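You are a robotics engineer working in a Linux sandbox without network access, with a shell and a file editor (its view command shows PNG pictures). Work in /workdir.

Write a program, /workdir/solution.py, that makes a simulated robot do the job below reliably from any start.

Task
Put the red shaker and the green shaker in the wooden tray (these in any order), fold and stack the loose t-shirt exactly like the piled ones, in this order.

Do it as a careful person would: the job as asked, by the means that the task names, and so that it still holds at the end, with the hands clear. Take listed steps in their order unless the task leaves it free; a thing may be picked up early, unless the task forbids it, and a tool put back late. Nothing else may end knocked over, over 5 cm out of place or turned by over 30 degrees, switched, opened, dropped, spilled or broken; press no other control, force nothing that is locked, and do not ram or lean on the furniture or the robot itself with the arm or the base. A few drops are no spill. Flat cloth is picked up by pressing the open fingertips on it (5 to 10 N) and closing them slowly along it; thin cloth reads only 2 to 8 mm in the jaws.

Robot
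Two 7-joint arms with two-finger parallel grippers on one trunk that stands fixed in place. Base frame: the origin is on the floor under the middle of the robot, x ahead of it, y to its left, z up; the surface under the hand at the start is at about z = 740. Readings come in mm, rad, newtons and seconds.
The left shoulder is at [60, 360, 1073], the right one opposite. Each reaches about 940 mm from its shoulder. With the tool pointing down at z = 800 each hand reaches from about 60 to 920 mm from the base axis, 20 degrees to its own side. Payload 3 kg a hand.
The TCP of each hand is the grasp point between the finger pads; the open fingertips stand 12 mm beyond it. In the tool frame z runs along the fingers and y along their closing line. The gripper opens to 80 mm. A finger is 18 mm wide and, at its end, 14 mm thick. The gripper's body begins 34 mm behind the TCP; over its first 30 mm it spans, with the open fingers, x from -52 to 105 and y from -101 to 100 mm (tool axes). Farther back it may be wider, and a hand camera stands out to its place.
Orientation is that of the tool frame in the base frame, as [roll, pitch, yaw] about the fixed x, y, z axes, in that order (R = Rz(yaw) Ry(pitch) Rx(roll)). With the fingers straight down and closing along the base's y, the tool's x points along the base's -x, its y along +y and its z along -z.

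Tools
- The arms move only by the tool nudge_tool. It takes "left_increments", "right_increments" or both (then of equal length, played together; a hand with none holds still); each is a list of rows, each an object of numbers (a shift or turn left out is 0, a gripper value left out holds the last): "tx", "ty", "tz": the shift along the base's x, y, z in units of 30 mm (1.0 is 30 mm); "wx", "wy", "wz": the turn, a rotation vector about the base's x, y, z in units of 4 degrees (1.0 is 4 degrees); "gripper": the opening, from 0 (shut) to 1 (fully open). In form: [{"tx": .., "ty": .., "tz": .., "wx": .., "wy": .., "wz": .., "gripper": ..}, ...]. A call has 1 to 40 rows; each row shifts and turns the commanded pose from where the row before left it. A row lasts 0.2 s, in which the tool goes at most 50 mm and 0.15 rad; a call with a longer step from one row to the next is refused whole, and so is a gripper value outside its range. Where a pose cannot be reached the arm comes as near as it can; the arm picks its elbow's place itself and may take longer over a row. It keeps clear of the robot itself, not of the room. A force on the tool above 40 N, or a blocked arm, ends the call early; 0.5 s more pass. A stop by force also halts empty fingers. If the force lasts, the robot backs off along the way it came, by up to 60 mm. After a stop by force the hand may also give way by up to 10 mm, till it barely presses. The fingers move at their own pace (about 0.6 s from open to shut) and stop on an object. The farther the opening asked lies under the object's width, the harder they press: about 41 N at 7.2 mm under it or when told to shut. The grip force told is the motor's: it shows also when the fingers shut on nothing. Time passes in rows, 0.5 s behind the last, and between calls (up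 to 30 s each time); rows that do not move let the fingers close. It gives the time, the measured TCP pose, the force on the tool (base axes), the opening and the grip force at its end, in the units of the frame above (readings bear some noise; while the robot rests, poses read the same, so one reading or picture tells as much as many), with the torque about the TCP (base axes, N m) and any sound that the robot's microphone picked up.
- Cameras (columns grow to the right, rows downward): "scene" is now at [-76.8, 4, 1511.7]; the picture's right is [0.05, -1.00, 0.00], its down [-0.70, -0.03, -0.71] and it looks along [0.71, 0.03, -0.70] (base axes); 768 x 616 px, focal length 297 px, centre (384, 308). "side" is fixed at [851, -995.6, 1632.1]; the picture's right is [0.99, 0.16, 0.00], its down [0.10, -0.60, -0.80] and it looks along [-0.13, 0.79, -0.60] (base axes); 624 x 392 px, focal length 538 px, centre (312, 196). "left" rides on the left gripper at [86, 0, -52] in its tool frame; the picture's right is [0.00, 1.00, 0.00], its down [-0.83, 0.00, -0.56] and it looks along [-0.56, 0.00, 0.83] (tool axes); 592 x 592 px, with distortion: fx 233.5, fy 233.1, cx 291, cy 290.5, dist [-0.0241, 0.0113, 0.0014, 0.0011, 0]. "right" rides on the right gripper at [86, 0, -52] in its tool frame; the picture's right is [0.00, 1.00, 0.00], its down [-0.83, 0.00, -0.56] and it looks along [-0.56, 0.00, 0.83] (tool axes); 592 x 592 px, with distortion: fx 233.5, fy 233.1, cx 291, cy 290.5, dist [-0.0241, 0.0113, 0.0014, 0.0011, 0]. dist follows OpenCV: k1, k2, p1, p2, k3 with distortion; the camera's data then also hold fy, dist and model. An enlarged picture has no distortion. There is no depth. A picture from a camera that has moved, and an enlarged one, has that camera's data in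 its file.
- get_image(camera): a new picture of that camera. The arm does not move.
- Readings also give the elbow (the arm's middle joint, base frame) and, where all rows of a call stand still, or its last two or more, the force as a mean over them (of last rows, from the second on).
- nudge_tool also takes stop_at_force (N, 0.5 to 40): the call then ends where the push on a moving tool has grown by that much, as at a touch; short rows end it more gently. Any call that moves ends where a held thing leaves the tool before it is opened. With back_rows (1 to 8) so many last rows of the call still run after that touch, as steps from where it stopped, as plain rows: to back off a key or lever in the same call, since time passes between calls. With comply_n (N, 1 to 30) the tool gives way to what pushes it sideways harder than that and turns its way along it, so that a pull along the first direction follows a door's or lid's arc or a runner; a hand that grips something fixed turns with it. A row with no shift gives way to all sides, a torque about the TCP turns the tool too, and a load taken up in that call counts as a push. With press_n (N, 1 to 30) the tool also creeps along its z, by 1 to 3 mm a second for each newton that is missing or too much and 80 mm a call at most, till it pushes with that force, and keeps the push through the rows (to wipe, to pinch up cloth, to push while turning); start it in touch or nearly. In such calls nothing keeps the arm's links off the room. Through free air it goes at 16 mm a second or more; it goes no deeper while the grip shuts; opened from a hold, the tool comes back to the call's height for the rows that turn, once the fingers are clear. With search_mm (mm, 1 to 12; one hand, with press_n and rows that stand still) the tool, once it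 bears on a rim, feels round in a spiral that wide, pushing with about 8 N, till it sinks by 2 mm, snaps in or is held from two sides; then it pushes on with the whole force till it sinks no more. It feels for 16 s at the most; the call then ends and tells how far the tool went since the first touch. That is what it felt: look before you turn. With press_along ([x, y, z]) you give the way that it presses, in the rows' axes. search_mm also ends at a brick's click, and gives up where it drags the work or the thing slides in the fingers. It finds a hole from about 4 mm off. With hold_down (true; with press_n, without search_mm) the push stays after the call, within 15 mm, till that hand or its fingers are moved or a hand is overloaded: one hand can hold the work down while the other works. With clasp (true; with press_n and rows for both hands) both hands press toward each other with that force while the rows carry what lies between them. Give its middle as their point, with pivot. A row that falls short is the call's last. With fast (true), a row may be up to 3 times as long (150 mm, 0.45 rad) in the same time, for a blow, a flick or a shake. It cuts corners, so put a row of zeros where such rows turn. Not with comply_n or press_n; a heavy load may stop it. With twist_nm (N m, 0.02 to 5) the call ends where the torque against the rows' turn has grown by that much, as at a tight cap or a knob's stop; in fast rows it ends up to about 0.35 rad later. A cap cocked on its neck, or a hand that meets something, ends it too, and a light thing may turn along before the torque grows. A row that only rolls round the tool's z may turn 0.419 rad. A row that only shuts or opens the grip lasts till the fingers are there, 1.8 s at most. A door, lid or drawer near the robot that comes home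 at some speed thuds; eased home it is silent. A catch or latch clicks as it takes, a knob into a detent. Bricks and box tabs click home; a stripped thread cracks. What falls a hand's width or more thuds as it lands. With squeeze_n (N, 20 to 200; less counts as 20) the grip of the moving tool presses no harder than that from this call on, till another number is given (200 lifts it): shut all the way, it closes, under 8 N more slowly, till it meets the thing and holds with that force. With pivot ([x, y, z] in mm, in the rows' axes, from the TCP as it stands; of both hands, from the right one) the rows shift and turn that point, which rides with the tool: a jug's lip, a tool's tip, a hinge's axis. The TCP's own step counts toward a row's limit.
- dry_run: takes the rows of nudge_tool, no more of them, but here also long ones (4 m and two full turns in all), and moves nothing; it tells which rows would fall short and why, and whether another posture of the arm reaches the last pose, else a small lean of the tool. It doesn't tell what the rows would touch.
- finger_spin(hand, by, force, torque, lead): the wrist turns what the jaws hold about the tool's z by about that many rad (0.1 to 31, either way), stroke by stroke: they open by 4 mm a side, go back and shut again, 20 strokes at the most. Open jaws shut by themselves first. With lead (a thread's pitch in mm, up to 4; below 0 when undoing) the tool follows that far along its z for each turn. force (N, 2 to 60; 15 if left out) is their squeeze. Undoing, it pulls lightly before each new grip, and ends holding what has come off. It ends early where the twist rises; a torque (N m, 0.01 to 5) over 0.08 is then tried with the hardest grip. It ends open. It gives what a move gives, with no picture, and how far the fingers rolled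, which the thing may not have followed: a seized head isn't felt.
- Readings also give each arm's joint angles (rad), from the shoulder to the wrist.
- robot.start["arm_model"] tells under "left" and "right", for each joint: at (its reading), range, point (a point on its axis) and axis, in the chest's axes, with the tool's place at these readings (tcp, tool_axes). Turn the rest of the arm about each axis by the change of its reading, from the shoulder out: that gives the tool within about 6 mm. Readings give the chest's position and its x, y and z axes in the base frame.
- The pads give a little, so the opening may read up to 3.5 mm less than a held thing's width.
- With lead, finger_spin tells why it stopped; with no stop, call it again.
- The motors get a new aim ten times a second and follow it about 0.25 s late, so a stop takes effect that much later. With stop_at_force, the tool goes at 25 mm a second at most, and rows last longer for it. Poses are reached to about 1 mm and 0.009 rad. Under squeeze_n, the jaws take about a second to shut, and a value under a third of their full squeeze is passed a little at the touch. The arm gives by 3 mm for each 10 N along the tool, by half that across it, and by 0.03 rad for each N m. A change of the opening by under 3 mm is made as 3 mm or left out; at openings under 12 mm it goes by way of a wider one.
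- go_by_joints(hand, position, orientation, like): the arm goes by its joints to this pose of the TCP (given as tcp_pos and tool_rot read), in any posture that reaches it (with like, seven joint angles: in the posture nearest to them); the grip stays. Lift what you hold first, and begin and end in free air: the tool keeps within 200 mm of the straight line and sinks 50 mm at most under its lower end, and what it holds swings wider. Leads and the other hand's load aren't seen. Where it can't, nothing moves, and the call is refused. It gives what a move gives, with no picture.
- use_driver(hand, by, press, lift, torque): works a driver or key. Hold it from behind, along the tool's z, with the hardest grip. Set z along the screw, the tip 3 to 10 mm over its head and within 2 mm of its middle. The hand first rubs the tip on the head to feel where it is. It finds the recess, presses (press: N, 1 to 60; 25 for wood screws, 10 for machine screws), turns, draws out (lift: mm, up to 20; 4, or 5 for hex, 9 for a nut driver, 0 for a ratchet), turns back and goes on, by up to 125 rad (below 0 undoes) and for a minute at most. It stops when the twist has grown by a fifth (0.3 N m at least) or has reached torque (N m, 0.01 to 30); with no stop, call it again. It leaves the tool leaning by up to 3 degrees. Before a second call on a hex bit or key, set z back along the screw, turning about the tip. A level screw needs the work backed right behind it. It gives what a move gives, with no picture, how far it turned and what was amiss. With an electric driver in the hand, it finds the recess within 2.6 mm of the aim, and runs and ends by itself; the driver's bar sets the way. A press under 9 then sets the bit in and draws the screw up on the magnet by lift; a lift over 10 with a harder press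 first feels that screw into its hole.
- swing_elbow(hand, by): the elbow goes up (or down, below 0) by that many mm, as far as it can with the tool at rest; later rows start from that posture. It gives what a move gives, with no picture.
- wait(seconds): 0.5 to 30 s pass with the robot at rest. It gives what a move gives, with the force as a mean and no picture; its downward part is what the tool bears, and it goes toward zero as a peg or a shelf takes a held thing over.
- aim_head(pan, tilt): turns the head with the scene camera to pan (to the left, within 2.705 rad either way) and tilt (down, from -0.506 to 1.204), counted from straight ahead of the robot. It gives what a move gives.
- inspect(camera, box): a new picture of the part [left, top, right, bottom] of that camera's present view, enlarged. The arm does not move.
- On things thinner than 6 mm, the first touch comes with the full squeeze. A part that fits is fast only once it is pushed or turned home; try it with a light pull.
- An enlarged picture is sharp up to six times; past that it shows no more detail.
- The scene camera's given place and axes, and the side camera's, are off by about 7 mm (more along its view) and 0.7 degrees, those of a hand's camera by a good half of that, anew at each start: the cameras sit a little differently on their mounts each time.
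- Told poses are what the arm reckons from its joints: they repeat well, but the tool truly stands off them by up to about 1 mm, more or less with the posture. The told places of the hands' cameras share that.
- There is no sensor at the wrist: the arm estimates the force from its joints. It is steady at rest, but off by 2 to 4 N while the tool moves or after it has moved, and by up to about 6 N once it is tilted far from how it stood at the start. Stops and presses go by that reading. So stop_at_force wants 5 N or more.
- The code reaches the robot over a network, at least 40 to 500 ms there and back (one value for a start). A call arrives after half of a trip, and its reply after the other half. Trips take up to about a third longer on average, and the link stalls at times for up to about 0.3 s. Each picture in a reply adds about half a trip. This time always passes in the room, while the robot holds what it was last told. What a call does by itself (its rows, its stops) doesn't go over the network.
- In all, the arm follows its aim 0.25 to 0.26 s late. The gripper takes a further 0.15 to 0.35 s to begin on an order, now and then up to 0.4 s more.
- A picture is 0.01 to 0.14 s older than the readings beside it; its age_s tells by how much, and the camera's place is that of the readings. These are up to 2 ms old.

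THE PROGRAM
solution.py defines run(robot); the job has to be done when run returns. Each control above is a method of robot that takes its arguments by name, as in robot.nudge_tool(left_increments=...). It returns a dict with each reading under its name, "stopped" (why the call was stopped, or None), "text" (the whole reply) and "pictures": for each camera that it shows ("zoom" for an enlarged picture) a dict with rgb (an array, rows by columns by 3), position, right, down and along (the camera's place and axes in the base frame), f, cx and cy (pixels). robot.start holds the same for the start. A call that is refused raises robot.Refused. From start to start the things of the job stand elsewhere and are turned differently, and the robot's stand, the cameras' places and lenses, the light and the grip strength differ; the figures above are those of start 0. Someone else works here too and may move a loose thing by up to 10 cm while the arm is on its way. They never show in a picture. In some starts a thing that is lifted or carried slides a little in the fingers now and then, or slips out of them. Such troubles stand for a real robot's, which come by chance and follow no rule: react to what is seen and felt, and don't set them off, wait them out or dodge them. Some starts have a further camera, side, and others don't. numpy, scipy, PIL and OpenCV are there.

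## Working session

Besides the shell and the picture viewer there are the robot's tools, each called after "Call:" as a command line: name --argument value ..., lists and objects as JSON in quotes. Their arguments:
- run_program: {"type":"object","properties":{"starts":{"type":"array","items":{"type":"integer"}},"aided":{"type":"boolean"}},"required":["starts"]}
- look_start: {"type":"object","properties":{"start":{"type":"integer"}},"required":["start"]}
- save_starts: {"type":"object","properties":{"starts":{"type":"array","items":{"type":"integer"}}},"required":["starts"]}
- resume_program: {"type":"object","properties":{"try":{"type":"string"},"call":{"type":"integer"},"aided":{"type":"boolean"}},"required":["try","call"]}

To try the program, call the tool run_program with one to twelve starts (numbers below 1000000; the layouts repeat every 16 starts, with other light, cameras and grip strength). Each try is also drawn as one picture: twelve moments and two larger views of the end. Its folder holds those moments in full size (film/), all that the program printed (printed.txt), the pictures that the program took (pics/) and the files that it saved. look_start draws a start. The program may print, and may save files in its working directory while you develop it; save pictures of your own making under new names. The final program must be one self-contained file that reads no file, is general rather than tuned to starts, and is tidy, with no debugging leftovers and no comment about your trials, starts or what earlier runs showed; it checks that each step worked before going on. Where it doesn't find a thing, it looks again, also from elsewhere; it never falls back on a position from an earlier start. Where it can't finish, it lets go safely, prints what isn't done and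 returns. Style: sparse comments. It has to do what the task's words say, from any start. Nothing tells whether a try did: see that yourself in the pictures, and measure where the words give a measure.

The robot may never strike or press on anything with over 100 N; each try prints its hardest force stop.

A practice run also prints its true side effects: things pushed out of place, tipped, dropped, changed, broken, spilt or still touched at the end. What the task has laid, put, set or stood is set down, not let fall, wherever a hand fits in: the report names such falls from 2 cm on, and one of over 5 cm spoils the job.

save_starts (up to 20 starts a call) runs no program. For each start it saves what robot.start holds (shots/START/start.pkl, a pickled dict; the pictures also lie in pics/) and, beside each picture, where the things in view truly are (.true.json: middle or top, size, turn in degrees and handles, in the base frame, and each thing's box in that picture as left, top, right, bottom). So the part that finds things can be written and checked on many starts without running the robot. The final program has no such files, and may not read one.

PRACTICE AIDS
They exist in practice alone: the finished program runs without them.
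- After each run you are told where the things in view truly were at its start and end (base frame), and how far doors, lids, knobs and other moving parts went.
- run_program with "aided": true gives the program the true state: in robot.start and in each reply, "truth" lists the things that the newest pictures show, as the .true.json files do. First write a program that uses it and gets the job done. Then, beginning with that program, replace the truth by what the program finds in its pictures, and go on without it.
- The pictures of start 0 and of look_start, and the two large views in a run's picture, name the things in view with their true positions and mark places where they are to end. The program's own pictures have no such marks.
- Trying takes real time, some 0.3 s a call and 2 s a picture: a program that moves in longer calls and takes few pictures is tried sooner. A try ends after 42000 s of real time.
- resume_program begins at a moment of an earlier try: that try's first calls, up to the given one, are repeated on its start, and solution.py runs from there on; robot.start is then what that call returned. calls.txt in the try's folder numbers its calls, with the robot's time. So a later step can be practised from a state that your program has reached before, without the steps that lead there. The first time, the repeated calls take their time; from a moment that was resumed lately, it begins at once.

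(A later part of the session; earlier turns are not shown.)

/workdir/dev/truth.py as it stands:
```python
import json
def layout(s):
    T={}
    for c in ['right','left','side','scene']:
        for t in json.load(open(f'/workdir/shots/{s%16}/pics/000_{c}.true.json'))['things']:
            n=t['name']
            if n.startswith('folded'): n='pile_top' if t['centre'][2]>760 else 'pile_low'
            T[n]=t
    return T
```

```bash
cd /workdir; cat src/c_bench.py src/d_shape.py
```

```text
# ---------------------------------------------------------------- the work place

TABLE_THICKNESS, SILL_ROOM = 25.0, 65.0


class Bench:
    """The table and what is on it, as the robot has seen and felt it."""

    def __init__(self, robot):
        self.arms = Arms(robot)
        CLOCK[0] = self.arms  # DEV
        self.table = 740.0
        self.touch = {}
        self.pile_seen = self.middle = self.front = self.back = self.clear = None

    def parked(self, hand):
        return pose((330.0, 600.0 * SIDE[hand]), self.table + 380)

    def park(self):
        arms = self.arms
        if any(np.abs(arms.aim[h] - self.parked(h)).max() > 0.01 for h in HANDS):
            low = [h for h in HANDS if arms.aim[h][2] < self.table + 170]
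            rise = [{h: shifted(arms.aim[h], z=self.table + 170 - arms.aim[h][2]) for h in low}] if low else []
            arms.play(*rise, {h: self.parked(h) for h in HANDS})
        for hand in HANDS:
            elbow_aside = -0.9 < arms.state[hand + '_joint angles'][2] < -0.05
            if not (elbow_aside and arms.arrived(hand, self.parked(hand), 25)):
                arms.travel(hand, self.parked(hand), splay=0.35)

    def overview(self, left=520):
        """An enlarged head-camera picture of the working part of the table."""
        corners = [[*(self.middle + [dx, dy]), self.table] for dx in (-230, 400) for dy in (-400, left)]
        return self.arms.picture('scene', self.head_view.box_round(corners))

    def garments(self, picture):
        """The pile, which shows a print and is compact, and the loose shirt."""
        cloth = [b for b in picture.blobs(picture.colour('yellow'), self.table + 35, 100)
                 if 18000 < b.area < 250000 and b.share_around(picture.colour('grey')) > 0.4]
        printed = [b for b in cloth if b.solidity > 0.75 and b.share_inside(picture.colour('print')) > 0.03]
        pile = max(printed, key=lambda b: b.solidity, default=None)
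        loose = max((b for b in cloth if b is not pile), key=lambda b: b.area, default=None)
        return pile, loose

    def survey(self):
        """Turns the head to the work, calibrates the cameras, maps the free table and feels its height."""
        arms = self.arms
        self.park()
        for pan in (None, 0.0, 0.5, -0.5):
            if pan is not None:
                arms.note(arms.robot.aim_head(pan=pan, tilt=0.8))
            pile, loose = self.garments(arms.picture('scene', [150, 150, 618, 470]))
            if pile and loose:
                break
        else:
            raise Trouble('the pile and the loose t-shirt were not found')
        self.pile_seen, self.middle = pile.centre, (pile.centre + loose.centre) / 2
        arms.note(arms.robot.aim_head(pan=angle_of(self.middle + 100), tilt=0.8))
        self.head_view = arms.picture('scene')
        views = [('scene', self.overview())]
        for dx, dy, z, yaw, lean_x, lean_y in ((-90, 250, 250, 0, 0, 0), (-110, 230, 270, -0.7, -0.35, 0),
                                               (-30, 240, 210, -1.4, 0, 0.35), (30, 260, 260, -2.8, 0.3, 0)):
            arms.play({h: pose(self.middle + [dx, dy * SIDE[h]], self.table + z, yaw * SIDE[h],
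                               (lean_x, lean_y * SIDE[h])) for h in HANDS}, {'rows': 1})
            views += [(h, arms.picture(h)) for h in HANDS]
        arms.mounts = calibrate(views, Grid(self.middle - [320, 620], self.middle + [480, 780], 2.0), self.table)
        picture = views[0][1].corrected(arms.mounts['scene'])
        self.find_edges(picture)
        self.map_table(picture)
        for hand in HANDS:
            if not any(self.feel_table(hand, self.middle + [-60, aside * SIDE[hand]]) for aside in (100, 300, -100)):
                raise Trouble('the table top was not felt')
        log(self.touch)  # DEV

    def find_edges(self, picture):
        """The table's near edge, and how far the hands may go towards the wall and its sill."""
        grid = Grid(self.middle - [330, 100], self.middle + [620, 350], 2.0)
        x = grid.xy[:, 0, 0]
        floor = grid.sample(picture, picture.colour('brown'), self.table).mean(1) > 0.5
        foot = x[floor & (x < self.middle[0])].max(initial=x[0])
        self.front = foot + (foot - picture.origin[0]) * TABLE_THICKNESS / (picture.origin[2] - self.table)
        light = cv2.GaussianBlur(grid.sample(picture, picture.light, self.table), (0, 0), 1.5)
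        step = np.median(np.gradient(light, axis=0), 1)
        step = np.abs(step - ndimage.median_filter(step, 21)) * (x > self.front + 480) * (x < self.front + 680)
        self.back = x[np.argmax(step > 0.6 * step.max())] - SILL_ROOM
        log('front', self.front, 'back', self.back)  # DEV

    def map_table(self, picture):
        """How far each place of the table lies from things and edges."""
        grid = self.grid = Grid(self.middle - [330, 520], self.middle + [520, 800], 3.0)
        grey = grid.sample(picture, picture.colour('grey'), self.table) > 0.5
        light = cv2.GaussianBlur(grid.sample(picture, picture.light, self.table), (0, 0), 1.2)
        smooth = np.hypot(*np.gradient(light)) < 0.045
        labels, _ = ndimage.label(ndimage.binary_opening(grey & smooth, iterations=4))
        near = np.linalg.norm(grid.xy - self.middle, axis=-1) < 200
        bare = labels == np.bincount(labels[near & (labels > 0)]).argmax()
        specks, _ = ndimage.label(~bare)
        bare |= np.bincount(specks.ravel())[specks] < 80
        self.bare = bare
        self.clear = ndimage.distance_transform_edt(bare) * grid.cell
        cv2.imwrite('bare.png', bare[::-1, ::-1].astype(np.uint8) * 255)  # DEV

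    def free_spot(self, hands, wanted):
        """A bare place near the wanted one that these hands reach."""
        xy = self.grid.xy
        beyond = np.max([np.linalg.norm(xy - self.arms.shoulder[h][:2], axis=-1) for h in hands], 0) - 750
        score = np.minimum(self.clear, 95) - 0.1 * np.linalg.norm(xy - wanted, axis=-1) - 2 * np.maximum(beyond, 0)
        return xy[np.unravel_index(score.argmax(), score.shape)]

    def feel_table(self, hand, near):
        """Finds the told height at which this hand's fingertips just touch the table."""
        arms = self.arms
        xy = self.free_spot([hand], near)
        level = self.table + FINGERTIP
        arms.play({hand: pose(xy, level + 150), OTHER[hand]: self.parked(OTHER[hand]), 'grip': {hand: 30}},
                  {hand: pose(xy, level + 12)}, {'rows': 1})
        touched = arms.play({hand: pose(xy, level - 15), 'speed': 8}, stop_at_force=8)
        self.touch[hand] = arms.aim[hand][2]
        arms.play({hand: pose(xy, level + 150)})
        return touched and abs(self.touch[hand] - level) < 6

    def leant(self, hand, p, most=0.4, slack=10.0):
        """The pose, leant away from the shoulder as far as the reach asks for."""
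        outward = heading(self.arms.bearing(hand, p))
        for lean in np.arange(0, most + 0.01, 0.025):
            q = np.append(p[:4], p[4:] + lean * outward)
            if self.arms.slack(hand, q) >= slack:
                break
        return q


class ShakerStep:
    def __init__(self, bench):
        self.bench, self.arms = bench, bench.arms
        self.tray = None

    def look(self):
        """Where the shakers are, from the head or else from above with either hand."""
        bench, arms = self.bench, self.arms
        bench.park()
        eggs, tray = {}, None
        for camera, spot in (('scene', None), ('right', (60, -120)), ('left', (60, 200)), ('right', (120, -260))):
            if spot is None:
                picture = bench.overview()
                bench.map_table(picture)
            else:
                above = bench.leant(camera, pose(bench.middle + spot, bench.table + 300))
                arms.play({camera: above, OTHER[camera]: bench.parked(OTHER[camera]), 'grip': {camera: FULL_OPENING}})
                picture = arms.picture(camera)
            tray = tray or find_tray(picture, bench.table)
            for colour in ('red', 'green'):
                blob = find_egg(picture, colour, bench.table)
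                if blob is not None and colour not in eggs:
                    eggs[colour] = blob.centre
            if tray and len(eggs) == 2:
                break
        self.tray = tray or self.tray
        if self.tray is None:
            raise Trouble('the tray was not found')
        return eggs

    def run(self):
        """Gives the shakers that are not in the tray at the end."""
        for attempt in range(11):
            eggs = self.look()
            inside = [c for c, xy in eggs.items() if self.tray.room(xy) > -8]
            outside = sorted(set(eggs) - set(inside), key=lambda c: np.linalg.norm(eggs[c] - self.tray.centre))
            log('eggs', eggs, 'tray', self.tray.centre, self.tray.angle, 'inside', inside)  # DEV
            if not outside or attempt == 10:
                return [c for c in ('red', 'green') if c not in inside]
            self.move(outside[0], eggs[outside[0]], inside[0] if inside else None, eggs)

    def move(self, colour, xy, inside, eggs):
        bench, arms = self.bench, self.arms
        filler = min(HANDS, key=lambda h: np.linalg.norm(self.tray.centre - arms.shoulder[h][:2]))
        grasp = pose(xy, bench.table + EGG_RADIUS)
        direct = arms.slack(filler, grasp) > -25 or arms.slack(filler, grasp) > arms.slack(OTHER[filler], grasp)
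        hand = filler if direct else OTHER[filler]
        other = eggs[inside] if inside else None
        releases = egg_releases(bench, filler, self.tray, other)
        if not releases:
            raise Trouble('the tray is out of reach')
        if not self.pick(hand, colour, xy, releases[0][3] if direct else 0.0):
            return
        if direct:
            for release in self.aim_at_tray(hand, releases[0], inside, other)[:4]:
                if not self.holding(hand) or self.set_down(hand, release):
                    return
        self.put_down((xy + self.tray.centre) / 2)

    def holding(self, hand):
        return self.arms.shut[hand] and 30 < self.arms.opening(hand) < 58

    def put_down(self, near=None):
        """Sets what a hand still holds on a bare place that both hands reach."""
        bench = self.bench
        for hand in filter(self.holding, HANDS):
            for xy in (bench.middle if near is None else near, bench.middle - [100, 0], bench.middle + [-100, 200]):
                if self.holding(hand):
                    spot = bench.free_spot(HANDS, xy)
                    self.set_down(hand, pose(spot, bench.table + EGG_RADIUS + EGG_GRIP_ABOVE + 1,
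                                             self.arms.yaw_near(hand, spot, 0.0, 0.0)))

    def pick(self, hand, colour, xy, yaw):
        bench, arms = self.bench, self.arms
        above = bench.leant(hand, pose(xy, bench.table + 150))
        arms.play({hand: above, OTHER[hand]: bench.parked(OTHER[hand]), 'grip': {hand: FULL_OPENING}})
        grasp = None
        for _ in range(5):
            blob = find_egg(arms.picture(hand), colour, bench.table, xy)
            if blob is None:
                return False
            seen, axis = fit_egg(blob)
            settled = grasp is not None and np.linalg.norm(seen - xy) < 8 and abs(wrap(axis - yaw, math.pi)) < 0.3
            xy, yaw = seen, arms.yaw_near(hand, seen, axis, yaw)
            grasp = bench.leant(hand, pose(xy, bench.table + EGG_RADIUS + EGG_GRIP_ABOVE, yaw))
            if xy[0] + rotation(grasp).apply(HAND_HULL)[:, 0].max() > bench.back:
                yaw = grasp[3] = arms.yaw_near(hand, seen, axis, 0.0)
            grasp[:3] = np.append(xy, blob.z) - EGG_GRIP_ABOVE * rotation(grasp).apply([0, 0, 1])
            grasp[2] = max(grasp[2], bench.table + 15 + 46 * abs(rotation(grasp).apply([0, 1, 0])[2]))
            log('egg', colour, xy, axis, grasp)  # DEV
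            if settled:
                break
            arms.play({hand: shifted(grasp, z=95)})
        arms.play({hand: shifted(grasp, z=45), 'grip': {hand: 64}}, {hand: grasp, 'speed': 70})
        if not arms.arrived(hand, grasp, 8):
            return False
        arms.play({'grip': {hand: 0}}, {'rows': 2}, squeeze_n=25)
        log('gripped', arms.opening(hand), arms.state[hand + '_finger_force'])  # DEV
        if not self.holding(hand):
            arms.play({'grip': {hand: 64}})
            return False
        arms.play({hand: shifted(grasp, z=30), 'speed': 80}, {hand: shifted(grasp, z=85), 'speed': 150})
        return self.holding(hand)

    def aim_at_tray(self, hand, release, inside, other):
        """Carries the shaker to the tray and looks again where there is room in it."""
        bench, arms = self.bench, self.arms
        outward = arms.bearing(hand, release)
        camera_up = abs(release[3] - outward) > 1.8
        # The held shaker hides what lies on the side away from the camera.
        for short, height in ((135, 135), (250, 165)) if camera_up else ((30, 170), (-30, 220)):
            view = pose(self.tray.centre - short * heading(outward), bench.table + height,
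                        outward - camera_up * SIDE[hand] * 3.0, (0.5 if camera_up else 0.35) * heading(outward))
            arms.play({hand: bench.leant(hand, view), 'speed': 200})
            if not self.holding(hand):
                return []
            picture = arms.picture(hand)
            tray = find_tray(picture, bench.table, self.tray.centre)
            if tray is not None and np.abs(tray.half - self.tray.half).max() < 5:
                self.tray = tray
                break
            log('tray not seen well from the hand', tray and tray.half, self.tray.half)  # DEV
        blob = inside and find_egg(picture, inside, bench.table + TRAY_WALL, self.tray.centre)
        log('tray', self.tray.centre, self.tray.angle, self.tray.half, 'other', blob.centre if blob else other)  # DEV
        return egg_releases(bench, hand, self.tray, blob.centre if blob else other)

    def set_down(self, hand, release):
        """Opens the fingers only where the shaker is down; gives whether it let go."""
        arms = self.arms
        over = shifted(release, z=self.bench.table + 95 - release[2])
        way = [{hand: over, 'speed': 200}, {hand: shifted(release, z=42), 'speed': 80}]
        if not arms.feasible(*way, {hand: release}):
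            return False
        if not arms.play(*way) and self.holding(hand):
            arms.play({hand: release}, stop_at_force=7)
        log('release', release, 'at', arms.aim[hand] - release, arms.force(hand), arms.opening(hand))  # DEV
        down = arms.arrived(hand, release, 9)
        if down:
            arms.play({'grip': {hand: arms.opening(hand) + 9}}, {'rows': 2}, squeeze_n=200)
        arms.play({hand: shifted(arms.aim[hand], z=45), 'speed': 70}, {hand: over})
        return down


# ---------------------------------------------------------------- the shirt's shape

# One half of the flat shirt: along its axis from the hem, and sideways.
HEM, ARMPIT, CUFF, SLEEVE, SHOULDER, NECK = (0, 155), (240, 157), (228, 191), (305, 254), (380, 142), (432, 53)
HALF_PATTERN = np.array([HEM, ARMPIT, CUFF, SLEEVE, SHOULDER, NECK, (420, 22)], float)
PATTERN = np.vstack([HALF_PATTERN, HALF_PATTERN[::-1] * [1, -1]])
PRINT_MIDDLE, COLLAR_RISE, PILE_HALF = (260.0, 0.0), 12.0, (100.0, 90.0)
STEP = 5.0


def resampled(polygon, step=STEP):
    """Evenly spaced points round a polygon, and their outward normals."""
    closed = np.vstack([polygon, polygon[:1]])
    along = np.append(0, np.cumsum(np.linalg.norm(np.diff(closed, axis=0), axis=1)))
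    points = np.column_stack([np.interp(np.arange(0, along[-1], step), along, c) for c in closed.T])
    if cv2.contourArea(points.astype(np.float32), oriented=True) < 0:
        points = points[::-1]
    tangents = np.roll(points, -2, 0) - np.roll(points, 2, 0)
    return points, tangents[:, ::-1] * [1, -1] / np.maximum(np.linalg.norm(tangents, axis=1, keepdims=True), 1e-6)


def tidied(mask):
    return ndimage.binary_closing(ndimage.binary_opening(mask, iterations=2), iterations=3)


def silhouette(grid, mask, printed):
    """The largest patch of a mask of cloth; None if it is too small for a shirt."""
    labels, _ = ndimage.label(mask)
    areas = np.bincount(labels[mask], minlength=1) * grid.cell ** 2
    if areas.max() <= 4000:
        return None
    return Silhouette(grid, ndimage.binary_fill_holes(labels == areas.argmax()), printed)


class Silhouette:
    """A patch of cloth, and where the print shows in it."""

    def __init__(self, grid, mask, printed):
        printed = grid.xy[ndimage.binary_opening(printed & mask)]
        self.grid, self.mask, self.printed = grid, mask, printed if len(printed) > 30 else printed[:0]
        contour = max(cv2.findContours(mask.astype(np.uint8), cv2.RETR_EXTERNAL, cv2.CHAIN_APPROX_NONE)[0], key=len)
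        outline = ndimage.gaussian_filter1d(grid.place(contour[:, 0, ::-1]), 1.2, axis=0, mode='wrap')
        self.points, self.normals = resampled(outline)
        self.points += self.normals * grid.cell / 2
        self.tree = spatial.cKDTree(np.hstack([self.points, 22 * self.normals]))
        self.area = mask.sum() * grid.cell ** 2
        self.centre = grid.xy[mask].mean(0)

    def tips(self):
        """The corners and lobes of the outline, each with the way that it points."""
        span = 7
        chords = self.points - (np.roll(self.points, span, 0) + np.roll(self.points, -span, 0)) / 2
        bulge = np.sum(chords * self.normals, 1)
        peaks = (bulge > 8) & (bulge == ndimage.maximum_filter1d(bulge, 11, mode='wrap'))
        return [(self.points[k], unit(chords[k])) for k in np.flatnonzero(peaks)]


def shoulder_line(sideways):
    return np.interp(abs(sideways), [NECK[1], SHOULDER[1]], [NECK[0], SHOULDER[0]])


def folded_half(hem, shoulder):
    """Half the outline once the side is folded in, so far from the axis at the hem and at the shoulder."""
    return np.array([(0, hem), (shoulder_line(shoulder), shoulder), *HALF_PATTERN[-2:]], float)


def joined(left_half, right_half):
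    return np.vstack([left_half, right_half[::-1] * [1, -1]])


class Fit:
    """A flat outline, or its part round a point, laid where its edges run along the silhouette's."""

    def __init__(self, shape, origin, angle, outline=PATTERN, part=None):
        self.shape, self.origin, self.angle = shape, np.array(origin, float), angle
        self.points, self.normals = resampled(outline)
        tolerances = (16, 14, 12, 10, 8, 7, 6)
        if part is not None:
            near = np.linalg.norm(self.points - part, axis=1) < 135
            self.points, self.normals, tolerances = self.points[near], self.normals[near], (32, 26, 20, *tolerances)
        for tolerance in tolerances:
            points, normals, gaps, weights = self.agreement(tolerance)
            middle = weights @ points / max(weights.sum(), 1e-9)
            arms = (points - middle) / 150
            slopes = np.column_stack([normals, arms[:, 0] * normals[:, 1] - arms[:, 1] * normals[:, 0]])
            move = np.linalg.solve(slopes.T * weights @ slopes + 0.5 * np.eye(3), slopes.T @ (weights * gaps))
            self.origin = placed(self.origin - middle, middle + move[:2], move[2] / 150)
            self.angle += move[2] / 150
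        self.matched = self.agreement(12)[3]
        outline = outline.astype(np.float32)
        self.beyond = np.array([-cv2.pointPolygonTest(outline, (float(a), float(b)), True)
                                for a, b in self.local(shape.points)])
        self.score = STEP * (self.matched.sum() - np.clip((self.beyond - 12) / 50, 0, 1).sum())
        if len(shape.printed):
            self.score += 150 - 2.5 * min(np.linalg.norm(shape.printed.mean(0) - self.place(PRINT_MIDDLE)), 100)

    def place(self, local):
        return placed(local, self.origin, self.angle)

    def local(self, points):
        return relative(points, self.origin, self.angle)

    def agreement(self, tolerance):
        points, normals = self.place(self.points), placed(self.normals, np.zeros(2), self.angle)
        unlike, nearest = self.shape.tree.query(np.hstack([points, 22 * normals]))
        gaps = np.sum((self.shape.points[nearest] - points) * normals, 1)
        return points, normals, gaps, np.exp(-0.5 * (unlike / (tolerance + 2)) ** 4)

    def seen(self, local, radius):
        """The share of the outline round this point that shows in the silhouette."""
        return self.matched[np.linalg.norm(self.points - local, axis=1) < radius].mean()

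    def edge(self, axis, sign, low, high):
        """Where the silhouette ends along (0) or across (1) the pattern, between two places on the other axis."""
        points, normals = self.local(self.shape.points), placed(self.shape.normals, np.zeros(2), -self.angle)
        chosen = (normals[:, axis] * sign > 0.5) & (points[:, 1 - axis] > low) & (points[:, 1 - axis] < high)
        return np.median(points[chosen, axis]) if chosen.any() else math.nan

    def site(self, local, radius=50):
        """Where a point near the outline lies, going by the edges next to it."""
        _, normals, gaps, weights = self.agreement(16)
        weights = weights * (np.linalg.norm(self.points - local, axis=1) < radius)
        return self.place(local) + np.linalg.solve(normals.T * weights @ normals + 0.7 * np.eye(2),
                                                   normals.T @ (weights * gaps))


def fit_pattern(shape, expected=None, cell=12.0):
    """Lets pairs of like edges vote for where the pattern lies, and refines the best places.
    Given the middle of the hem and the way to the collar, it looks only near that."""
    points, normals = resampled(PATTERN)
    grid = Grid(shape.centre - 900, shape.centre + 900, cell)
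    places = []
    for angle in expected[1] + np.radians(np.arange(-18, 19, 6)) if expected else np.radians(np.arange(0, 360, 6)):
        i, j = np.nonzero(shape.normals @ placed(normals, np.zeros(2), angle).T > 0.97)
        origins = shape.points[i] - placed(points[j], np.zeros(2), angle)
        votes = np.zeros(grid.shape)
        np.add.at(votes, tuple(np.clip(np.round(grid.index(origins)).astype(int), 0, grid.shape[0] - 1).T), 1)
        votes = ndimage.gaussian_filter(votes, 0.8)
        if expected:
            votes *= np.linalg.norm(grid.xy - expected[0], axis=-1) < 70
        peaks = np.argwhere((votes == ndimage.maximum_filter(votes, 5)) & (votes > 0.6 * votes.max()))
        places += [(votes[tuple(k)], grid.place(k), angle) for k in peaks]
    places.sort(key=lambda p: -p[0])
    return max((Fit(shape, origin, angle) for _, origin, angle in places[:70]), key=lambda f: f.score, default=None)


class Side:
    """One side of the shirt (k = 1 or -1): the pattern fitted round its corner of the hem, round its shoulder and
    round the collar, each None unless it lies flat. Once opened, the shirt may have a pleat across the chest that
    turns the shoulder about the armpit."""

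    def __init__(self, fit, k, opened):
        self.fit, self.k = fit, k
        corner, armpit = np.array(HEM) * [1, k], np.array(ARMPIT) * [1, k]
        hems = [Fit(fit.shape, fit.place((along, 0)), fit.angle, part=corner)
                for along in ((0, 40, -40) if opened else (0,))]
        hems = [f for f in hems if f.seen((0, k * 105), 45) > 0.75 and f.seen((60, k * 155), 60) > 0.6
                and abs(f.angle - fit.angle) < 0.35]
        nearly_flat = opened and fit.seen((0, k * 60), 55) > 0.8 and fit.seen((130, k * 155), 70) > 0.5
        self.hem = max(hems, key=lambda f: f.matched.sum(), default=fit if nearly_flat else None)
        body = self.hem if opened and self.hem else fit
        angles = body.angle - k * np.array((0.0, 0.2, 0.4, 0.6) if opened else (0.0,))
        shoulders = [Fit(fit.shape, placed(-armpit, body.place(armpit), a), a, part=(355, k * 150)) for a in angles]
        shoulders = [f for f, a in zip(shoulders, angles)
                     if abs(f.angle - a) < 0.25 and f.seen((385, k * 135), 60) > 0.8
                     and max(f.seen((410, k * 60), 35), f.seen((295, k * 235), 45)) > 0.7]
        self.shoulder = max(shoulders, key=lambda f: f.matched.sum(), default=None)
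        collar = Fit(fit.shape, fit.origin, fit.angle, part=(400, 0))
        flat = (abs(collar.angle - fit.angle) < 0.25 and collar.seen((410, k * 85), 45) > 0.75
                and collar.seen((425, 0), 50) > 0.8)
        self.collar = collar if flat else None
        log('side', k, 'hem', len(hems), nearly_flat, 'collar %.2f %.2f' % (collar.seen((410, k * 85), 45), collar.seen((410, -k * 60), 55)), 'shoulder', len(shoulders), self.shoulder and '%.2f turn %.2f' % (self.shoulder.matched.mean(), k * (body.angle - self.shoulder.angle)))  # DEV

    def tip_near(self, local):
        xy = self.fit.place(np.array(local) * [1, self.k])
        return min((tip - 18 * way for tip, way in self.fit.shape.tips() if math.dist(tip, xy) < 100),
                   key=lambda tip: math.dist(tip, xy), default=None)

    def sleeve(self):
        if self.shoulder and self.shoulder.seen((295, self.k * 235), 45) > 0.5:
            return self.shoulder.site((303, self.k * 222))
        return self.tip_near(SLEEVE)


def printed_pixels(blob):
    return np.argwhere(blob.picture.colour('red') & (blob.filled() > 0))[:, ::-1]


class Pile:
    """The folded shirts as a box: its middle, the way that the collars point, half sizes and height."""

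    def __init__(self, blobs, table):
        self.table, self.blobs = table, blobs
        prints = [printed_pixels(b) for b in blobs]

        def marks(height):
            return np.array([b.picture.on_level(p, table + height).mean(0) for b, p in zip(blobs, prints)])

        def misfit(v):
            return np.concatenate([b.misfit(self.corners(v[:2], v[2], v[3:])) for b in blobs])

        self.height = min(np.arange(10.0, 130.0), key=lambda height: marks(height).var(0).sum())
        middle, mark = blobs[-1].centre, marks(self.height).mean(0)
        v = optimize.least_squares(misfit, [*middle, angle_of(middle - mark), *PILE_HALF], loss='soft_l1', f_scale=2).x
        self.centre, self.angle, self.half = v[:2], v[2], v[3:]
        self.mark = relative(mark, self.centre, self.angle)

    def corners(self, centre, angle, half):
        rim = np.sign(COMPASS + 1e-6) * (half - 14) + 14 * COMPASS
        rims = [np.column_stack([rim, np.full(len(rim), z)]) for z in (8, self.height - 6)]
        collar = [(half[0] + COLLAR_RISE, k * NECK[1], self.height - 6) for k in (-1, 1)]
        return placed(np.vstack([*rims, collar]), centre, angle, self.table)

    def outline(self):
        return self.corners(self.centre, self.angle, self.half)[:, :2]

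    def follow(self, blob, least=5.0, tolerance=4.0):
        """Takes over the place of a patch that has the pile's outline, if it has been moved."""
        if blob is not None:
            v, misfit = blob.fit(lambda v: self.corners(v[:2], v[2], self.half), [*blob.centre, self.angle])
            log('follow', v, misfit)  # DEV
            moved = max(math.dist(v[:2], self.centre), 120 * abs(v[2] - self.angle))
            if misfit < tolerance and moved > least:
                self.centre, self.angle = v[:2], v[2]
```

Call:
save_starts --starts '[1020]'

```text
shots/1020: start.pkl, pics/000_scene.true.json, pics/000_right.true.json, pics/000_left.true.json, pics/000_side.true.json
```

```bash
cd /workdir; nproc; for d in runs/021_* runs/022_*; do n=$(grep -c go_by_joints $d/calls.txt); t=$(tail -1 $d/calls.txt | cut -c1-60); r=$(grep -c inspect $d/calls.txt); f=$(ls -t $d/pics | tail -1); echo "$d insp=$r joints=$n last: $t  $(stat -c %y $d/film.png | cut -c1-19) first $(stat -c %y $d/pics/$f | cut -c1-19)"; done; cat dev/rep.py tmp/t9.py; cat src/z_dev.py
```

```text
2
runs/021_start100 insp=21 joints=44 last: 243 600.9 s go_by_joints  1970-01-01 00:00:00 first 1970-01-01 00:00:00
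runs/021_start101 insp=14 joints=27 last: 149 378.4 s inspect  1970-01-01 00:00:00 first 1970-01-01 00:00:00
runs/021_start102 insp=23 joints=50 last: 258 704.8 s inspect  1970-01-01 00:00:00 first 1970-01-01 00:00:00
runs/021_start103 insp=15 joints=28 last: 156 388.4 s inspect  1970-01-01 00:00:00 first 1970-01-01 00:00:00
runs/021_start104 insp=61 joints=115 last: 630 2044.1 s go_by_joints  1970-01-01 00:00:00 first 1970-01-01 00:00:00
runs/021_start105 insp=18 joints=36 last: 190 470.3 s inspect  1970-01-01 00:00:00 first 1970-01-01 00:00:00
runs/021_start106 insp=13 joints=24 last: 136 358.6 s inspect  1970-01-01 00:00:00 first 1970-01-01 00:00:00
runs/021_start107 insp=14 joints=26 last: 148 369.8 s inspect  1970-01-01 00:00:00 first 1970-01-01 00:00:00
runs/021_start108 insp=14 joints=27 last: 149 362.2 s inspect  1970-01-01 00:00:00 first 1970-01-01 00:00:00
runs/021_start109 insp=15 joints=27 last: 155 360.7 s inspect  1970-01-01 00:00:00 first 1970-01-01 00:00:00
runs/021_start110 insp=14 joints=25 last: 146 358.0 s inspect  1970-01-01 00:00:00 first 1970-01-01 00:00:00
runs/021_start111 insp=25 joints=47 last: 275 684.9 s inspect  1970-01-01 00:00:00 first 1970-01-01 00:00:00
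runs/022_start112 insp=15 joints=29 last: 164 392.6 s inspect  1970-01-01 00:00:00 first 1970-01-01 00:00:00
runs/022_start113 insp=9 joints=19 last: 100 223.7 s inspect  1970-01-01 00:00:00 first 1970-01-01 00:00:00
runs/022_start114 insp=26 joints=55 last: 300 815.5 s inspect  1970-01-01 00:00:00 first 1970-01-01 00:00:00
runs/022_start115 insp=14 joints=25 last: 147 328.2 s inspect  1970-01-01 00:00:00 first 1970-01-01 00:00:00
runs/022_start116 insp=16 joints=34 last: 176 422.8 s inspect  1970-01-01 00:00:00 first 1970-01-01 00:00:00
runs/022_start118 insp=75 joints=162 last: 859 2612.8 s go_by_joints  1970-01-01 00:00:00 first 1970-01-01 00:00:00
runs/022_start120 insp=14 joints=27 last: 148 360.1 s inspect  1970-01-01 00:00:00 first 1970-01-01 00:00:00
runs/022_start121 insp=14 joints=26 last: 153 378.9 s inspect  1970-01-01 00:00:00 first 1970-01-01 00:00:00
runs/022_start123 insp=66 joints=121 last: 726 2141.3 s nudge_tool  1970-01-01 00:00:00 first 1970-01-01 00:00:00
runs/022_start125 insp=17 joints=32 last: 180 425.7 s inspect  1970-01-01 00:00:00 first 1970-01-01 00:00:00
runs/022_start127 insp=14 joints=22 last: 147 352.1 s inspect  1970-01-01 00:00:00 first 1970-01-01 00:00:00
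runs/022_start132 insp=16 joints=34 last: 176 401.4 s inspect  1970-01-01 00:00:00 first 1970-01-01 00:00:00
import sys; sys.path.insert(0,'/workdir/dev')
from fin import *
import types
OFF=[(0,0),(0,0),(0,100),(-50,-150),(-100,-300),(0,100),(0,100),(0,50),(0,100),(0,0),(0,-100),(0,150),(0,0),(-100,-200),(0,100),(-150,-150)]
S.show=lambda fit,name: S.log('fit', name, 'score %.0f' % fit.score, 'origin', fit.origin, 'angle %.0f' % math.degrees(fit.angle), 'matched %.2f' % fit.matched.mean(), 'area %.0f' % (fit.shape.area / 1000))
def name(run,n): return next(f for f in files(run) if int(os.path.basename(f)[:3])==n)
def setup(run,verbose=True):
    k=int(run.split('start')[1])%16; T=layout(k); off=np.array(OFF[k],float); mounts(run)
    b=S.Bench.__new__(S.Bench); b.table=740.; b.front,b.back=450+off[0],985+off[0]; b.park=lambda:None; b.touch=dict.fromkeys(S.HANDS,752.2)
    r=types.SimpleNamespace(start=pickle.load(open('/workdir/shots/%d/start.pkl'%k,'rb'))); b.arms=S.Arms(r)
    c=S.Cloth.__new__(S.Cloth); c.bench,c.arms=b,b.arms; c.line,c.twist=S.NORTH,{'left':-math.pi,'right':0.}
    t=S.Tray.__new__(S.Tray); t.centre=np.array(T['shaker tray']['top'][:2]); t.angle=math.radians(T['shaker tray']['yaw']); t.half=np.array([75,55.]); c.tray=t
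    xy=np.array(T['pile_top']['centre'][:2]); fs=[f for f in files(run) if not os.path.basename(f).startswith('000')][11:]
    for i in range(len(fs)-3):
        if all('zoom' not in f for f in fs[i:i+2]) and all('zoom' in f for f in fs[i+2:i+4]):
            bl=[c.patch_at(pic(run,f),xy) for f in fs[i:i+2]]
            if all(bl): c.pile=S.Pile(bl,740.); break
    c.left=490+off[1]+110; c.grid=S.Grid((b.front+2,c.pile.outline()[:,1].max()-150),(b.back+20,c.left+40),2.)
    st=S.ShirtStep.__new__(S.ShirtStep); st.bench,st.arms,st.cloth,st.pile=b,b.arms,c,c.pile
    st.length=2*st.pile.half[0]+S.COLLAR_RISE+S.FOLD_TAKES; st.widths={'left':2*st.pile.half[1]-13,'right':2*st.pile.half[1]-14}
    st.expected,st.pushed,st.leeway,st.liked=None,0.,0.,np.array([-45.,0])
    def use(n): c.head_picture=lambda:pic(run,name(run,n))
    st.use=use
    if verbose: print(run,'pile',st.pile.centre,'%.3f'%st.pile.angle,st.pile.half,st.pile.height,'mark',st.pile.mark,[os.path.basename(f) for f in fs[i:i+2]])
    return st
def loud(): S.log=lambda *a: a[0]!='follow' and print('  ',*a)
import sys; sys.path.insert(0,'/workdir/dev')
from rep import *
np.set_printoptions(precision=2,suppress=True,linewidth=200)
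def table_px(d,k):
    off=np.array(OFF[k]); g=np.stack(np.meshgrid(np.arange(470,950,12.),np.arange(-120,480,12.)),-1).reshape(-1,2)+off
    p=S.Picture(d); P=np.column_stack([g,np.full(len(g),740.)]); q=p.project(P); ok=((P-p.origin)@p.axes[2]>50)&(q>2).all(1)&(q<p.size-3).all(1)
    if 'fy' in d and p.dist.any(): ok&=q[:,1]<p.centre[1]+0.22*p.focal[1]
    return p,q[ok].astype(int)
rows=[]
def add(tag,d,k):
    p,q=table_px(d,k)
    if len(q)<200: return
    a,b=p.warm[q[:,1],q[:,0]],p.blueless[q[:,1],q[:,0]]; rgb=p.rgb[q[:,1],q[:,0]].astype(float); keep=(b<np.percentile(b,55))
    raw_=np.log(rgb[keep]+6)
    rows.append((tag,np.median(a[keep]),np.median(b[keep]),np.median(raw_[:,0]-raw_[:,1]),np.median(raw_[:,1]-raw_[:,2]),np.percentile(rgb[:,1],50),np.percentile(rgb[:,1],95),np.median(p.rgb.mean(2)),p.rgb.mean()))
for s in sorted(map(int,os.listdir('shots'))):
    st=pickle.load(open('shots/%d/start.pkl'%s,'rb'))
    for cam in ('scene','left','right'): add('%d %s'%(s,cam),st['pictures'][cam],s%16)
for run in sorted(os.listdir('runs')):
    if run[:3] not in ('019','020','021','022') or not run.split('start')[1].isdigit(): continue
    fs=files(run); z=[f for f in fs if 'zoom' in f]; k=int(run.split('start')[1])%16
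    for f in [z[1],z[5],[f for f in fs if f.endswith('scene.png')][1],[f for f in fs if f.endswith('right.png')][-1],[f for f in fs if f.endswith('left.png')][-1]]: add(run[4:]+' '+os.path.basename(f)[:-4],raw(f),k)
pickle.dump(rows,open('tmp/casts.pkl','wb'))
A=np.array([r[1:] for r in rows]); print(len(rows),'raw cast pct',np.percentile(A[:,2:4],[0,2,10,50,90,98,100],axis=0).T)
for r in sorted(rows,key=lambda r:-math.hypot(r[1],r[2]))[:12]: print('%-22s'%r[0],np.array(r[1:]))
print('brightest')
for r in sorted(rows,key=lambda r:-r[6])[:12]: print('%-22s'%r[0],np.array(r[1:]))
for r in rows:
    if r[0].startswith(('start123','start104')): print('%-22s'%r[0],np.array(r[1:]))
np.set_printoptions(precision=2, suppress=True, linewidth=200)  # DEV
LOG = []  # DEV
CLOCK = [None, time.time(), 0]  # DEV
def log(*a):  # DEV
    t = CLOCK[0].state['t'] if CLOCK[0] else 0  # DEV
    with open('log.txt', 'a') as f: print('[%.1f|%d]' % (t, time.time() - CLOCK[1]), *a, file=f)  # DEV
def keep(arms, data, camera):  # DEV
    CLOCK[2] += 1  # DEV
    name = 'p%02d' % CLOCK[2]  # DEV
    cv2.imwrite(name + '.jpg', data['rgb'][..., ::-1], [cv2.IMWRITE_JPEG_QUALITY, 90])  # DEV
    pickle.dump((data, {k: v for k, v in arms.state.items() if k not in ('pictures', 'text', 'arm_model')}, camera, arms.mounts.get(camera)), open(name + '.pkl', 'wb'))  # DEV
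    log(name, camera, truth_shirt(arms))  # DEV
def truth_shirt(arms):  # DEV
    for t in arms.state.get('truth') or []:  # DEV
        if t['name'] == 'yellow t-shirt': return {k: (np.array(v).astype(int).tolist() if k != 'lies_open' else v) for k, v in t.items() if k in ('own_corners', 'neck', 'lies_open', 'top_z')}  # DEV
def hs(arms, *hands):  # DEV
    return ' '.join('%s%s o%.1f f%.0f F%s' % (h[0], np.round(arms.state[h + '_tcp_pos']), arms.opening(h), arms.state[h + '_finger_force'], arms.force(h)) for h in hands)  # DEV
def snap(b, side=False):  # DEV
    a = b.arms  # DEV
    a.picture('scene', b.head_view.box_round([[*(b.middle + [dx, dy]), b.table + dz] for dx in (-230, 250) for dy in (-380, 400) for dz in (0, 330)]))  # DEV
    if side and 'side' in a.robot.start['pictures']: a.picture('side')  # DEV
def show(fit, name):  # DEV
    pickle.dump((name, fit.place(fit.points), fit.matched, fit.shape.points, fit.score), open('p%02d.fit' % CLOCK[2], 'wb'))  # DEV
    log('fit', name, 'score %.0f' % fit.score, 'origin', fit.origin, 'angle %.0f' % math.degrees(fit.angle), 'matched %.2f' % fit.matched.mean(), 'area %.0f' % (fit.shape.area / 1000))  # DEV
def top_view(step, xy):  # DEV
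    step.cloth.from_above(xy)  # DEV
def zoom(b, camera, xy, r=170, z=(0, 60)):  # DEV
    pts = [[*(np.array(xy) + r * d), b.table + h] for d in COMPASS for h in z]  # DEV
    if camera == 'scene': return b.arms.picture('scene', b.head_view.box_round(pts))  # DEV
    if 'side' not in b.arms.robot.start['pictures']: return  # DEV
    if not hasattr(b, 'side_view'): b.side_view = b.arms.picture('side')  # DEV
    b.arms.picture('side', b.side_view.box_round(pts))  # DEV
def state(step, tag):  # DEV
    b, cloth, pile = step.bench, step.cloth, step.pile  # DEV
    zoom(b, 'side' if 'side' in b.arms.robot.start['pictures'] else 'scene', pile.centre + [60, 0], 200, (0, 280))  # DEV
    for t in b.arms.state.get('truth') or []:  # DEV
        if t['name'] == 'yellow t-shirt':  # DEV
            m, z = (cloth.middle(), b.arms.aim['left'][2] - 12) if tag[:4] == 'hang' else (pile.centre, 782)  # DEV
            f = lambda w: np.append(relative(w, m, pile.angle), w[2] - z).round().astype(int).tolist()  # DEV
            log('STATE p%d' % CLOCK[2], tag, 'ABCDN', [f(w) for w in t['own_corners'] + [t['neck']]], 'corners', [f(w) for w in t['corners']], [round(b.arms.opening(h), 1) for h in HANDS])  # DEV
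def finale(step):  # DEV
    b = step.bench; c = step.cloth.pile.centre  # DEV
    b.overview()  # DEV
    if step.pushed: top_view(step, c); zoom(b, 'scene', c); zoom(b, 'side', c)  # DEV
    log('end', [{k: v for k, v in t.items() if k in ('name', 'centre', 'corners', 'top_z', 'size', 'yaw')} for t in b.arms.state.get('truth') or [] if 'shirt' in t['name']])  # DEV
```

```bash
cd /workdir; cat dev/fin.py; cat dev/mock.py | head -80; ls runs/022_start123/pics | head -80
```

```text
import sys,json,cv2,numpy as np,math,glob,os,pickle,importlib.util
sys.path.insert(0,'/workdir/dev')
spec=importlib.util.spec_from_file_location('solution','/workdir/tmp/dev_solution.py'); S=importlib.util.module_from_spec(spec); sys.modules['solution']=S; spec.loader.exec_module(S)
S.log=lambda *a:None
from truth import layout
def raw(f):
    d=json.load(open(f[:-4]+'.json')); d['rgb']=cv2.imread(f)[...,::-1].copy(); return d
def files(run): return sorted(glob.glob('/workdir/runs/%s/pics/*.png'%run))
def mounts(run):
    c='/workdir/tmp/mounts_%s.pkl'%run
    if os.path.exists(c): return pickle.load(open(c,'rb'))
    fs=[f for f in files(run) if not os.path.basename(f).startswith('000')]
    k=next(i for i,f in enumerate(fs) if f.endswith('left.png'))
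    views=[('scene' if 'zoom' in f else f.split('_')[-1][:-4],S.Picture(raw(f))) for f in fs[k-1:k+8]]
    T=layout(int(run.split('start')[1])%16); m=(np.array(T['pile_top']['centre'][:2])+T['yellow t-shirt']['centre'][:2])/2
    r=S.calibrate(views,S.Grid(m-[320,620],m+[480,780],2.0),740.); pickle.dump(r,open(c,'wb')); return r
def pic(run,f):
    n=f.split('_')[-1][:-4]; return S.Picture(raw(f)).corrected(mounts(run)['scene' if n=='zoom' else n])
def view(run,f,c,a,z=797,cell=0.8):
    p=pic(run,f)
    u,v=np.meshgrid(np.arange(150,-150,-cell),np.arange(150,-150,-cell),indexing='ij')
    q=p.project(S.placed(np.dstack([u,v,0*u+z]),c,a)).astype(np.float32)
    im=cv2.remap(p.rgb[...,::-1].copy(),q[...,0],q[...,1],cv2.INTER_CUBIC)
    px=lambda l:(int((150-l[1])/cell),int((150-l[0])/cell))
    cv2.rectangle(im,px((114.5,94.5)),px((-114.5,-94.5)),(255,255,255),1)
    b=min([b for b in p.blobs(p.colour('yellow'),z,100) if b.area>18000],key=lambda b:math.dist(b.centre,c))
    r=S.relative(b.outline,c,a)
    cv2.putText(im,run[4:]+' '+os.path.basename(f)[:-4],(3,14),0,0.45,(0,0,255),1)
    return im,r
if __name__=='__main__':
    ims=[]
    for arg in sys.argv[2:]:
        run,*pose=arg.split(':'); T=layout(int(run.split('start')[1])%16)['pile_top']
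        c,a=np.array(T['centre'][:2]),math.radians(T['yaw']+90)
        fs=[f for f in files(run) if f.endswith(('right.png','left.png'))]
        if pose: v=[float(x) for x in pose[0].split(',')]; c,a=np.array(v[:2]),math.radians(v[2]+90); fs=fs[:len(fs)-int(v[3])]
        (i1,l),(i2,r)=(view(run,f,c,a) for f in fs[-2:]); ims+=[i1,i2]
        print(run,'beyond pile: left %.0f right %.0f collar end %.0f fold end %.0f'%(l[:,1].max()-94.5,-r[:,1].min()-94.5,l[:,0].max()-114.5,-l[:,0].min()-114.5))
    cols=int(sys.argv[1])
    while len(ims)%cols: ims.append(ims[0]*0)
    cv2.imwrite('/workdir/tmp/m.png',np.vstack([np.hstack(ims[i:i+cols]) for i in range(0,len(ims),cols)]))
import sys,pickle,cv2,numpy as np,math,os,warnings; warnings.simplefilter('ignore')
sys.path.insert(0,'/workdir'); sys.path.insert(0,'/workdir/dev')
import solution as S
from truth import layout
from scipy.spatial.transform import Rotation as R
D='/workdir/tmp/mock'+os.environ.get('M',''); os.makedirs(D,exist_ok=True); os.chdir(D)
OFF=[(0,0),(0,0),(0,100),(-50,-150),(-100,-300),(0,100),(0,100),(0,50),(0,100),(0,0),(0,-100),(0,150),(0,0),(-100,-200),(0,100),(-150,-150)]
class Robot:
    class Refused(Exception): pass
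    def __init__(s,k):
        s.start=pickle.load(open('/workdir/shots/%d/start.pkl'%k,'rb')); s.st={a:b for a,b in s.start.items() if a!='pictures'}
        s.T=layout(k); s.off=np.array(OFF[k],float); s.arms=None; s.step=None; s.worst=[]; s.printed=None
        c=np.array(s.T['yellow t-shirt']['centre'][:2]); s.shirt=c+np.array([(86,-103),(0,-115),(-30,-70),(-80,-60),(-106,40),(-50,75),(-30,135),(50,100),(80,50)],float)
        s.lays=0; s.seq=[]; s.edge=k%2; s.stacked=0; t=s.T['pile_top']; s.pile=[np.array(t['centre'][:2]),math.radians(t['yaw']+90)]
    def dry_run(s,**k): return {'text':'ok'}
    def go_by_joints(s,hand,position,orientation,like):
        assert len(like)==7; s.st[hand+'_tcp_pos']=position; s.st[hand+'_tool_rot']=orientation; s.st['t']+=3; s.st[hand+'_joint angles']=like
        s.arms.state.update(s.st); q=s.arms.measured(hand,0.)
        if s.arms.slack(hand,q)<2: s.worst.append(('travel',hand,q.round(2)))
        return {**s.st,'stopped':None,'text':''}
    def nudge_tool(s,left_increments=None,right_increments=None,**opt):
        n=0; low={}
        for h,rows in (('left',left_increments),('right',right_increments)):
            if rows is None: continue
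            n=len(rows); assert 0<n<=40
            p=np.array(s.st[h+'_tcp_pos'],float); r=R.from_euler('xyz',s.st[h+'_tool_rot'])
            for row in rows:
                d=np.array([row.get(k,0) for k in ('tx','ty','tz')])*30; w=np.radians(np.array([row.get(k,0) for k in ('wx','wy','wz')])*4)
                assert np.isfinite(d).all() and np.linalg.norm(d)<=50 and np.linalg.norm(w)<=0.15,(d,w)
                p=p+d; r=R.from_rotvec(w)*r
                if 'gripper' in row:
                    was=s.st[h+'_opening']; s.st[h+'_opening']=row['gripper']*80 or 5.0
                    if was<10 and row['gripper']>0 and h=='right': s.event='open'
                if opt.get('stop_at_force')==6: p[2]=max(p[2],757)
                s.st[h+'_tcp_pos']=p.tolist(); s.st[h+'_tool_rot']=r.as_euler('xyz').tolist()
                if s.arms:
                    s.arms.state.update(s.st); q=s.arms.measured(h,0.); sl=s.arms.slack(h,q)
                    if np.linalg.norm(q[:2]-s.arms.shoulder[h][:2])<290: low[h+' near']=(0,q.round())
                    if sl<2 and sl<low.get(h,(9,))[0]: low[h]=(round(sl),q.round(2))
                    pushing=sys._getframe(2).f_code.co_name=='push_pile'
                    if pushing and q[2]<775:
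                        tip=q[:2]+12*r.apply([0,0,1])[:2]; rel=S.relative(tip,*s.pile); over=90+14-abs(rel[1])
                        if over>0: s.pile[0]=s.pile[0]-np.sign(rel[1])*over*S.leftward(S.heading(s.pile[1]))
                    elif s.step and s.step.cloth.hits(q): low[h+' hits']=(0,q.round(2))
        s.st['t']+=n*0.2+0.7
        if low: S.log('  !!',low); s.worst.append(low)
        return {**s.st,'stopped':None,'text':''}
    def render(s,d):
        p=S.Picture({**d,'rgb':np.zeros(d['shape'],np.uint8)}); im=np.full(d['shape'],(120,80,50),np.uint8)
        def poly(pts,col,z=None):
            pts=np.asarray(pts,float)
            if z is not None: pts=np.column_stack([pts,np.full(len(pts),z)])
            cv2.fillPoly(im,[p.project(pts).round().astype(np.int32)],col)
        g=np.array([(x,y) for x,y in [(450,y) for y in range(-370,591,40)]+[(1100,y) for y in range(591,-371,-40)]],float)
        poly(g+s.off,(150,150,150),740)
        c,a=s.pile
        top=770+25*s.stacked
        box=S.placed([(x*98,y*90,z) for x in(-1,1) for y in(-1,1) for z in (745,top)],c,a)
        cv2.fillPoly(im,[cv2.convexHull(p.project(box).round().astype(np.int32))],(230,190,70))
        poly(S.placed([(-75,-32),(-75,32),(-43,32),(-43,-32)],c,a),(220,60,50),top+4)
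        st=s.step
        if s.stacked: return im
        if st:
            cl=st.cloth; L,Rr=(cl.tip(h) for h in S.HANDS); hold=[cl.holds([h]) for h in S.HANDS]
            if all(hold):
                z=s.arms.aim['left'][2]-12; P=S.placed(S.joined(S.folded_half(90,80),S.HALF_PATTERN),np.array([z-75,L[1]+15]),-math.pi/2); poly([[Rr[0],q[1],q[0]] for q in P],(230,190,70))
                if 1: poly([[Rr[0],L[1]-245+dy,z-dz] for dy,dz in((-16,50),(16,50),(16,114),(-16,114))],(220,60,50))
                return im
        poly(s.shirt,(230,190,70),743)
        if s.printed is not None: poly(s.printed,(220,60,50),748)
        return im
    def pic(s,camera,box=None):
        if camera=='scene':
            d=dict(s.start['pictures']['scene']); d['shape']=(616,768,3)
            if box:
                k=min(768/(box[2]-box[0]),616/(box[3]-box[1])); d['f']*=k; d['cx']=(d['cx']-box[0])*k; d['cy']=(d['cy']-box[1])*k
        elif camera=='side': d=dict(s.start['pictures']['side']); d['shape']=(392,624,3)
        else:
            d=dict(s.start['pictures'][camera]); r=R.from_euler('xyz',s.st[camera+'_tool_rot']); d['shape']=(592,592,3)
            d.update(position=np.array(s.st[camera+'_tcp_pos'])+r.apply([86,0,-52]),right=r.apply([0,1,0]),down=r.apply([-0.829,0,-0.559]),along=r.apply([-0.559,0,0.829]))
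000_left.json
000_left.png
000_right.json
000_right.png
000_scene.json
000_scene.png
000_side.json
000_side.png
002_zoom.json
002_zoom.png
004_scene.json
004_scene.png
005_zoom.json
005_zoom.png
007_left.json
007_left.png
008_right.json
008_right.png
011_left.json
011_left.png
012_right.json
012_right.png
014_left.json
014_left.png
015_right.json
015_right.png
018_left.json
018_left.png
019_right.json
019_right.png
030_zoom.json
030_zoom.png
032_right.json
032_right.png
035_right.json
035_right.png
041_right.json
041_right.png
053_zoom.json
053_zoom.png
056_right.json
056_right.png
058_right.json
058_right.png
065_right.json
065_right.png
075_zoom.json
075_zoom.png
079_left.json
079_left.png
084_right.json
084_right.png
086_zoom.json
086_zoom.png
087_zoom.json
087_zoom.png
091_left.json
091_left.png
102_zoom.json
102_zoom.png
116_zoom.json
116_zoom.png
127_zoom.json
127_zoom.png
141_zoom.json
141_zoom.png
156_zoom.json
156_zoom.png
168_zoom.json
168_zoom.png
179_zoom.json
179_zoom.png
192_zoom.json
192_zoom.png
206_zoom.json
206_zoom.png
218_zoom.json
218_zoom.png
228_zoom.json
228_zoom.png
```

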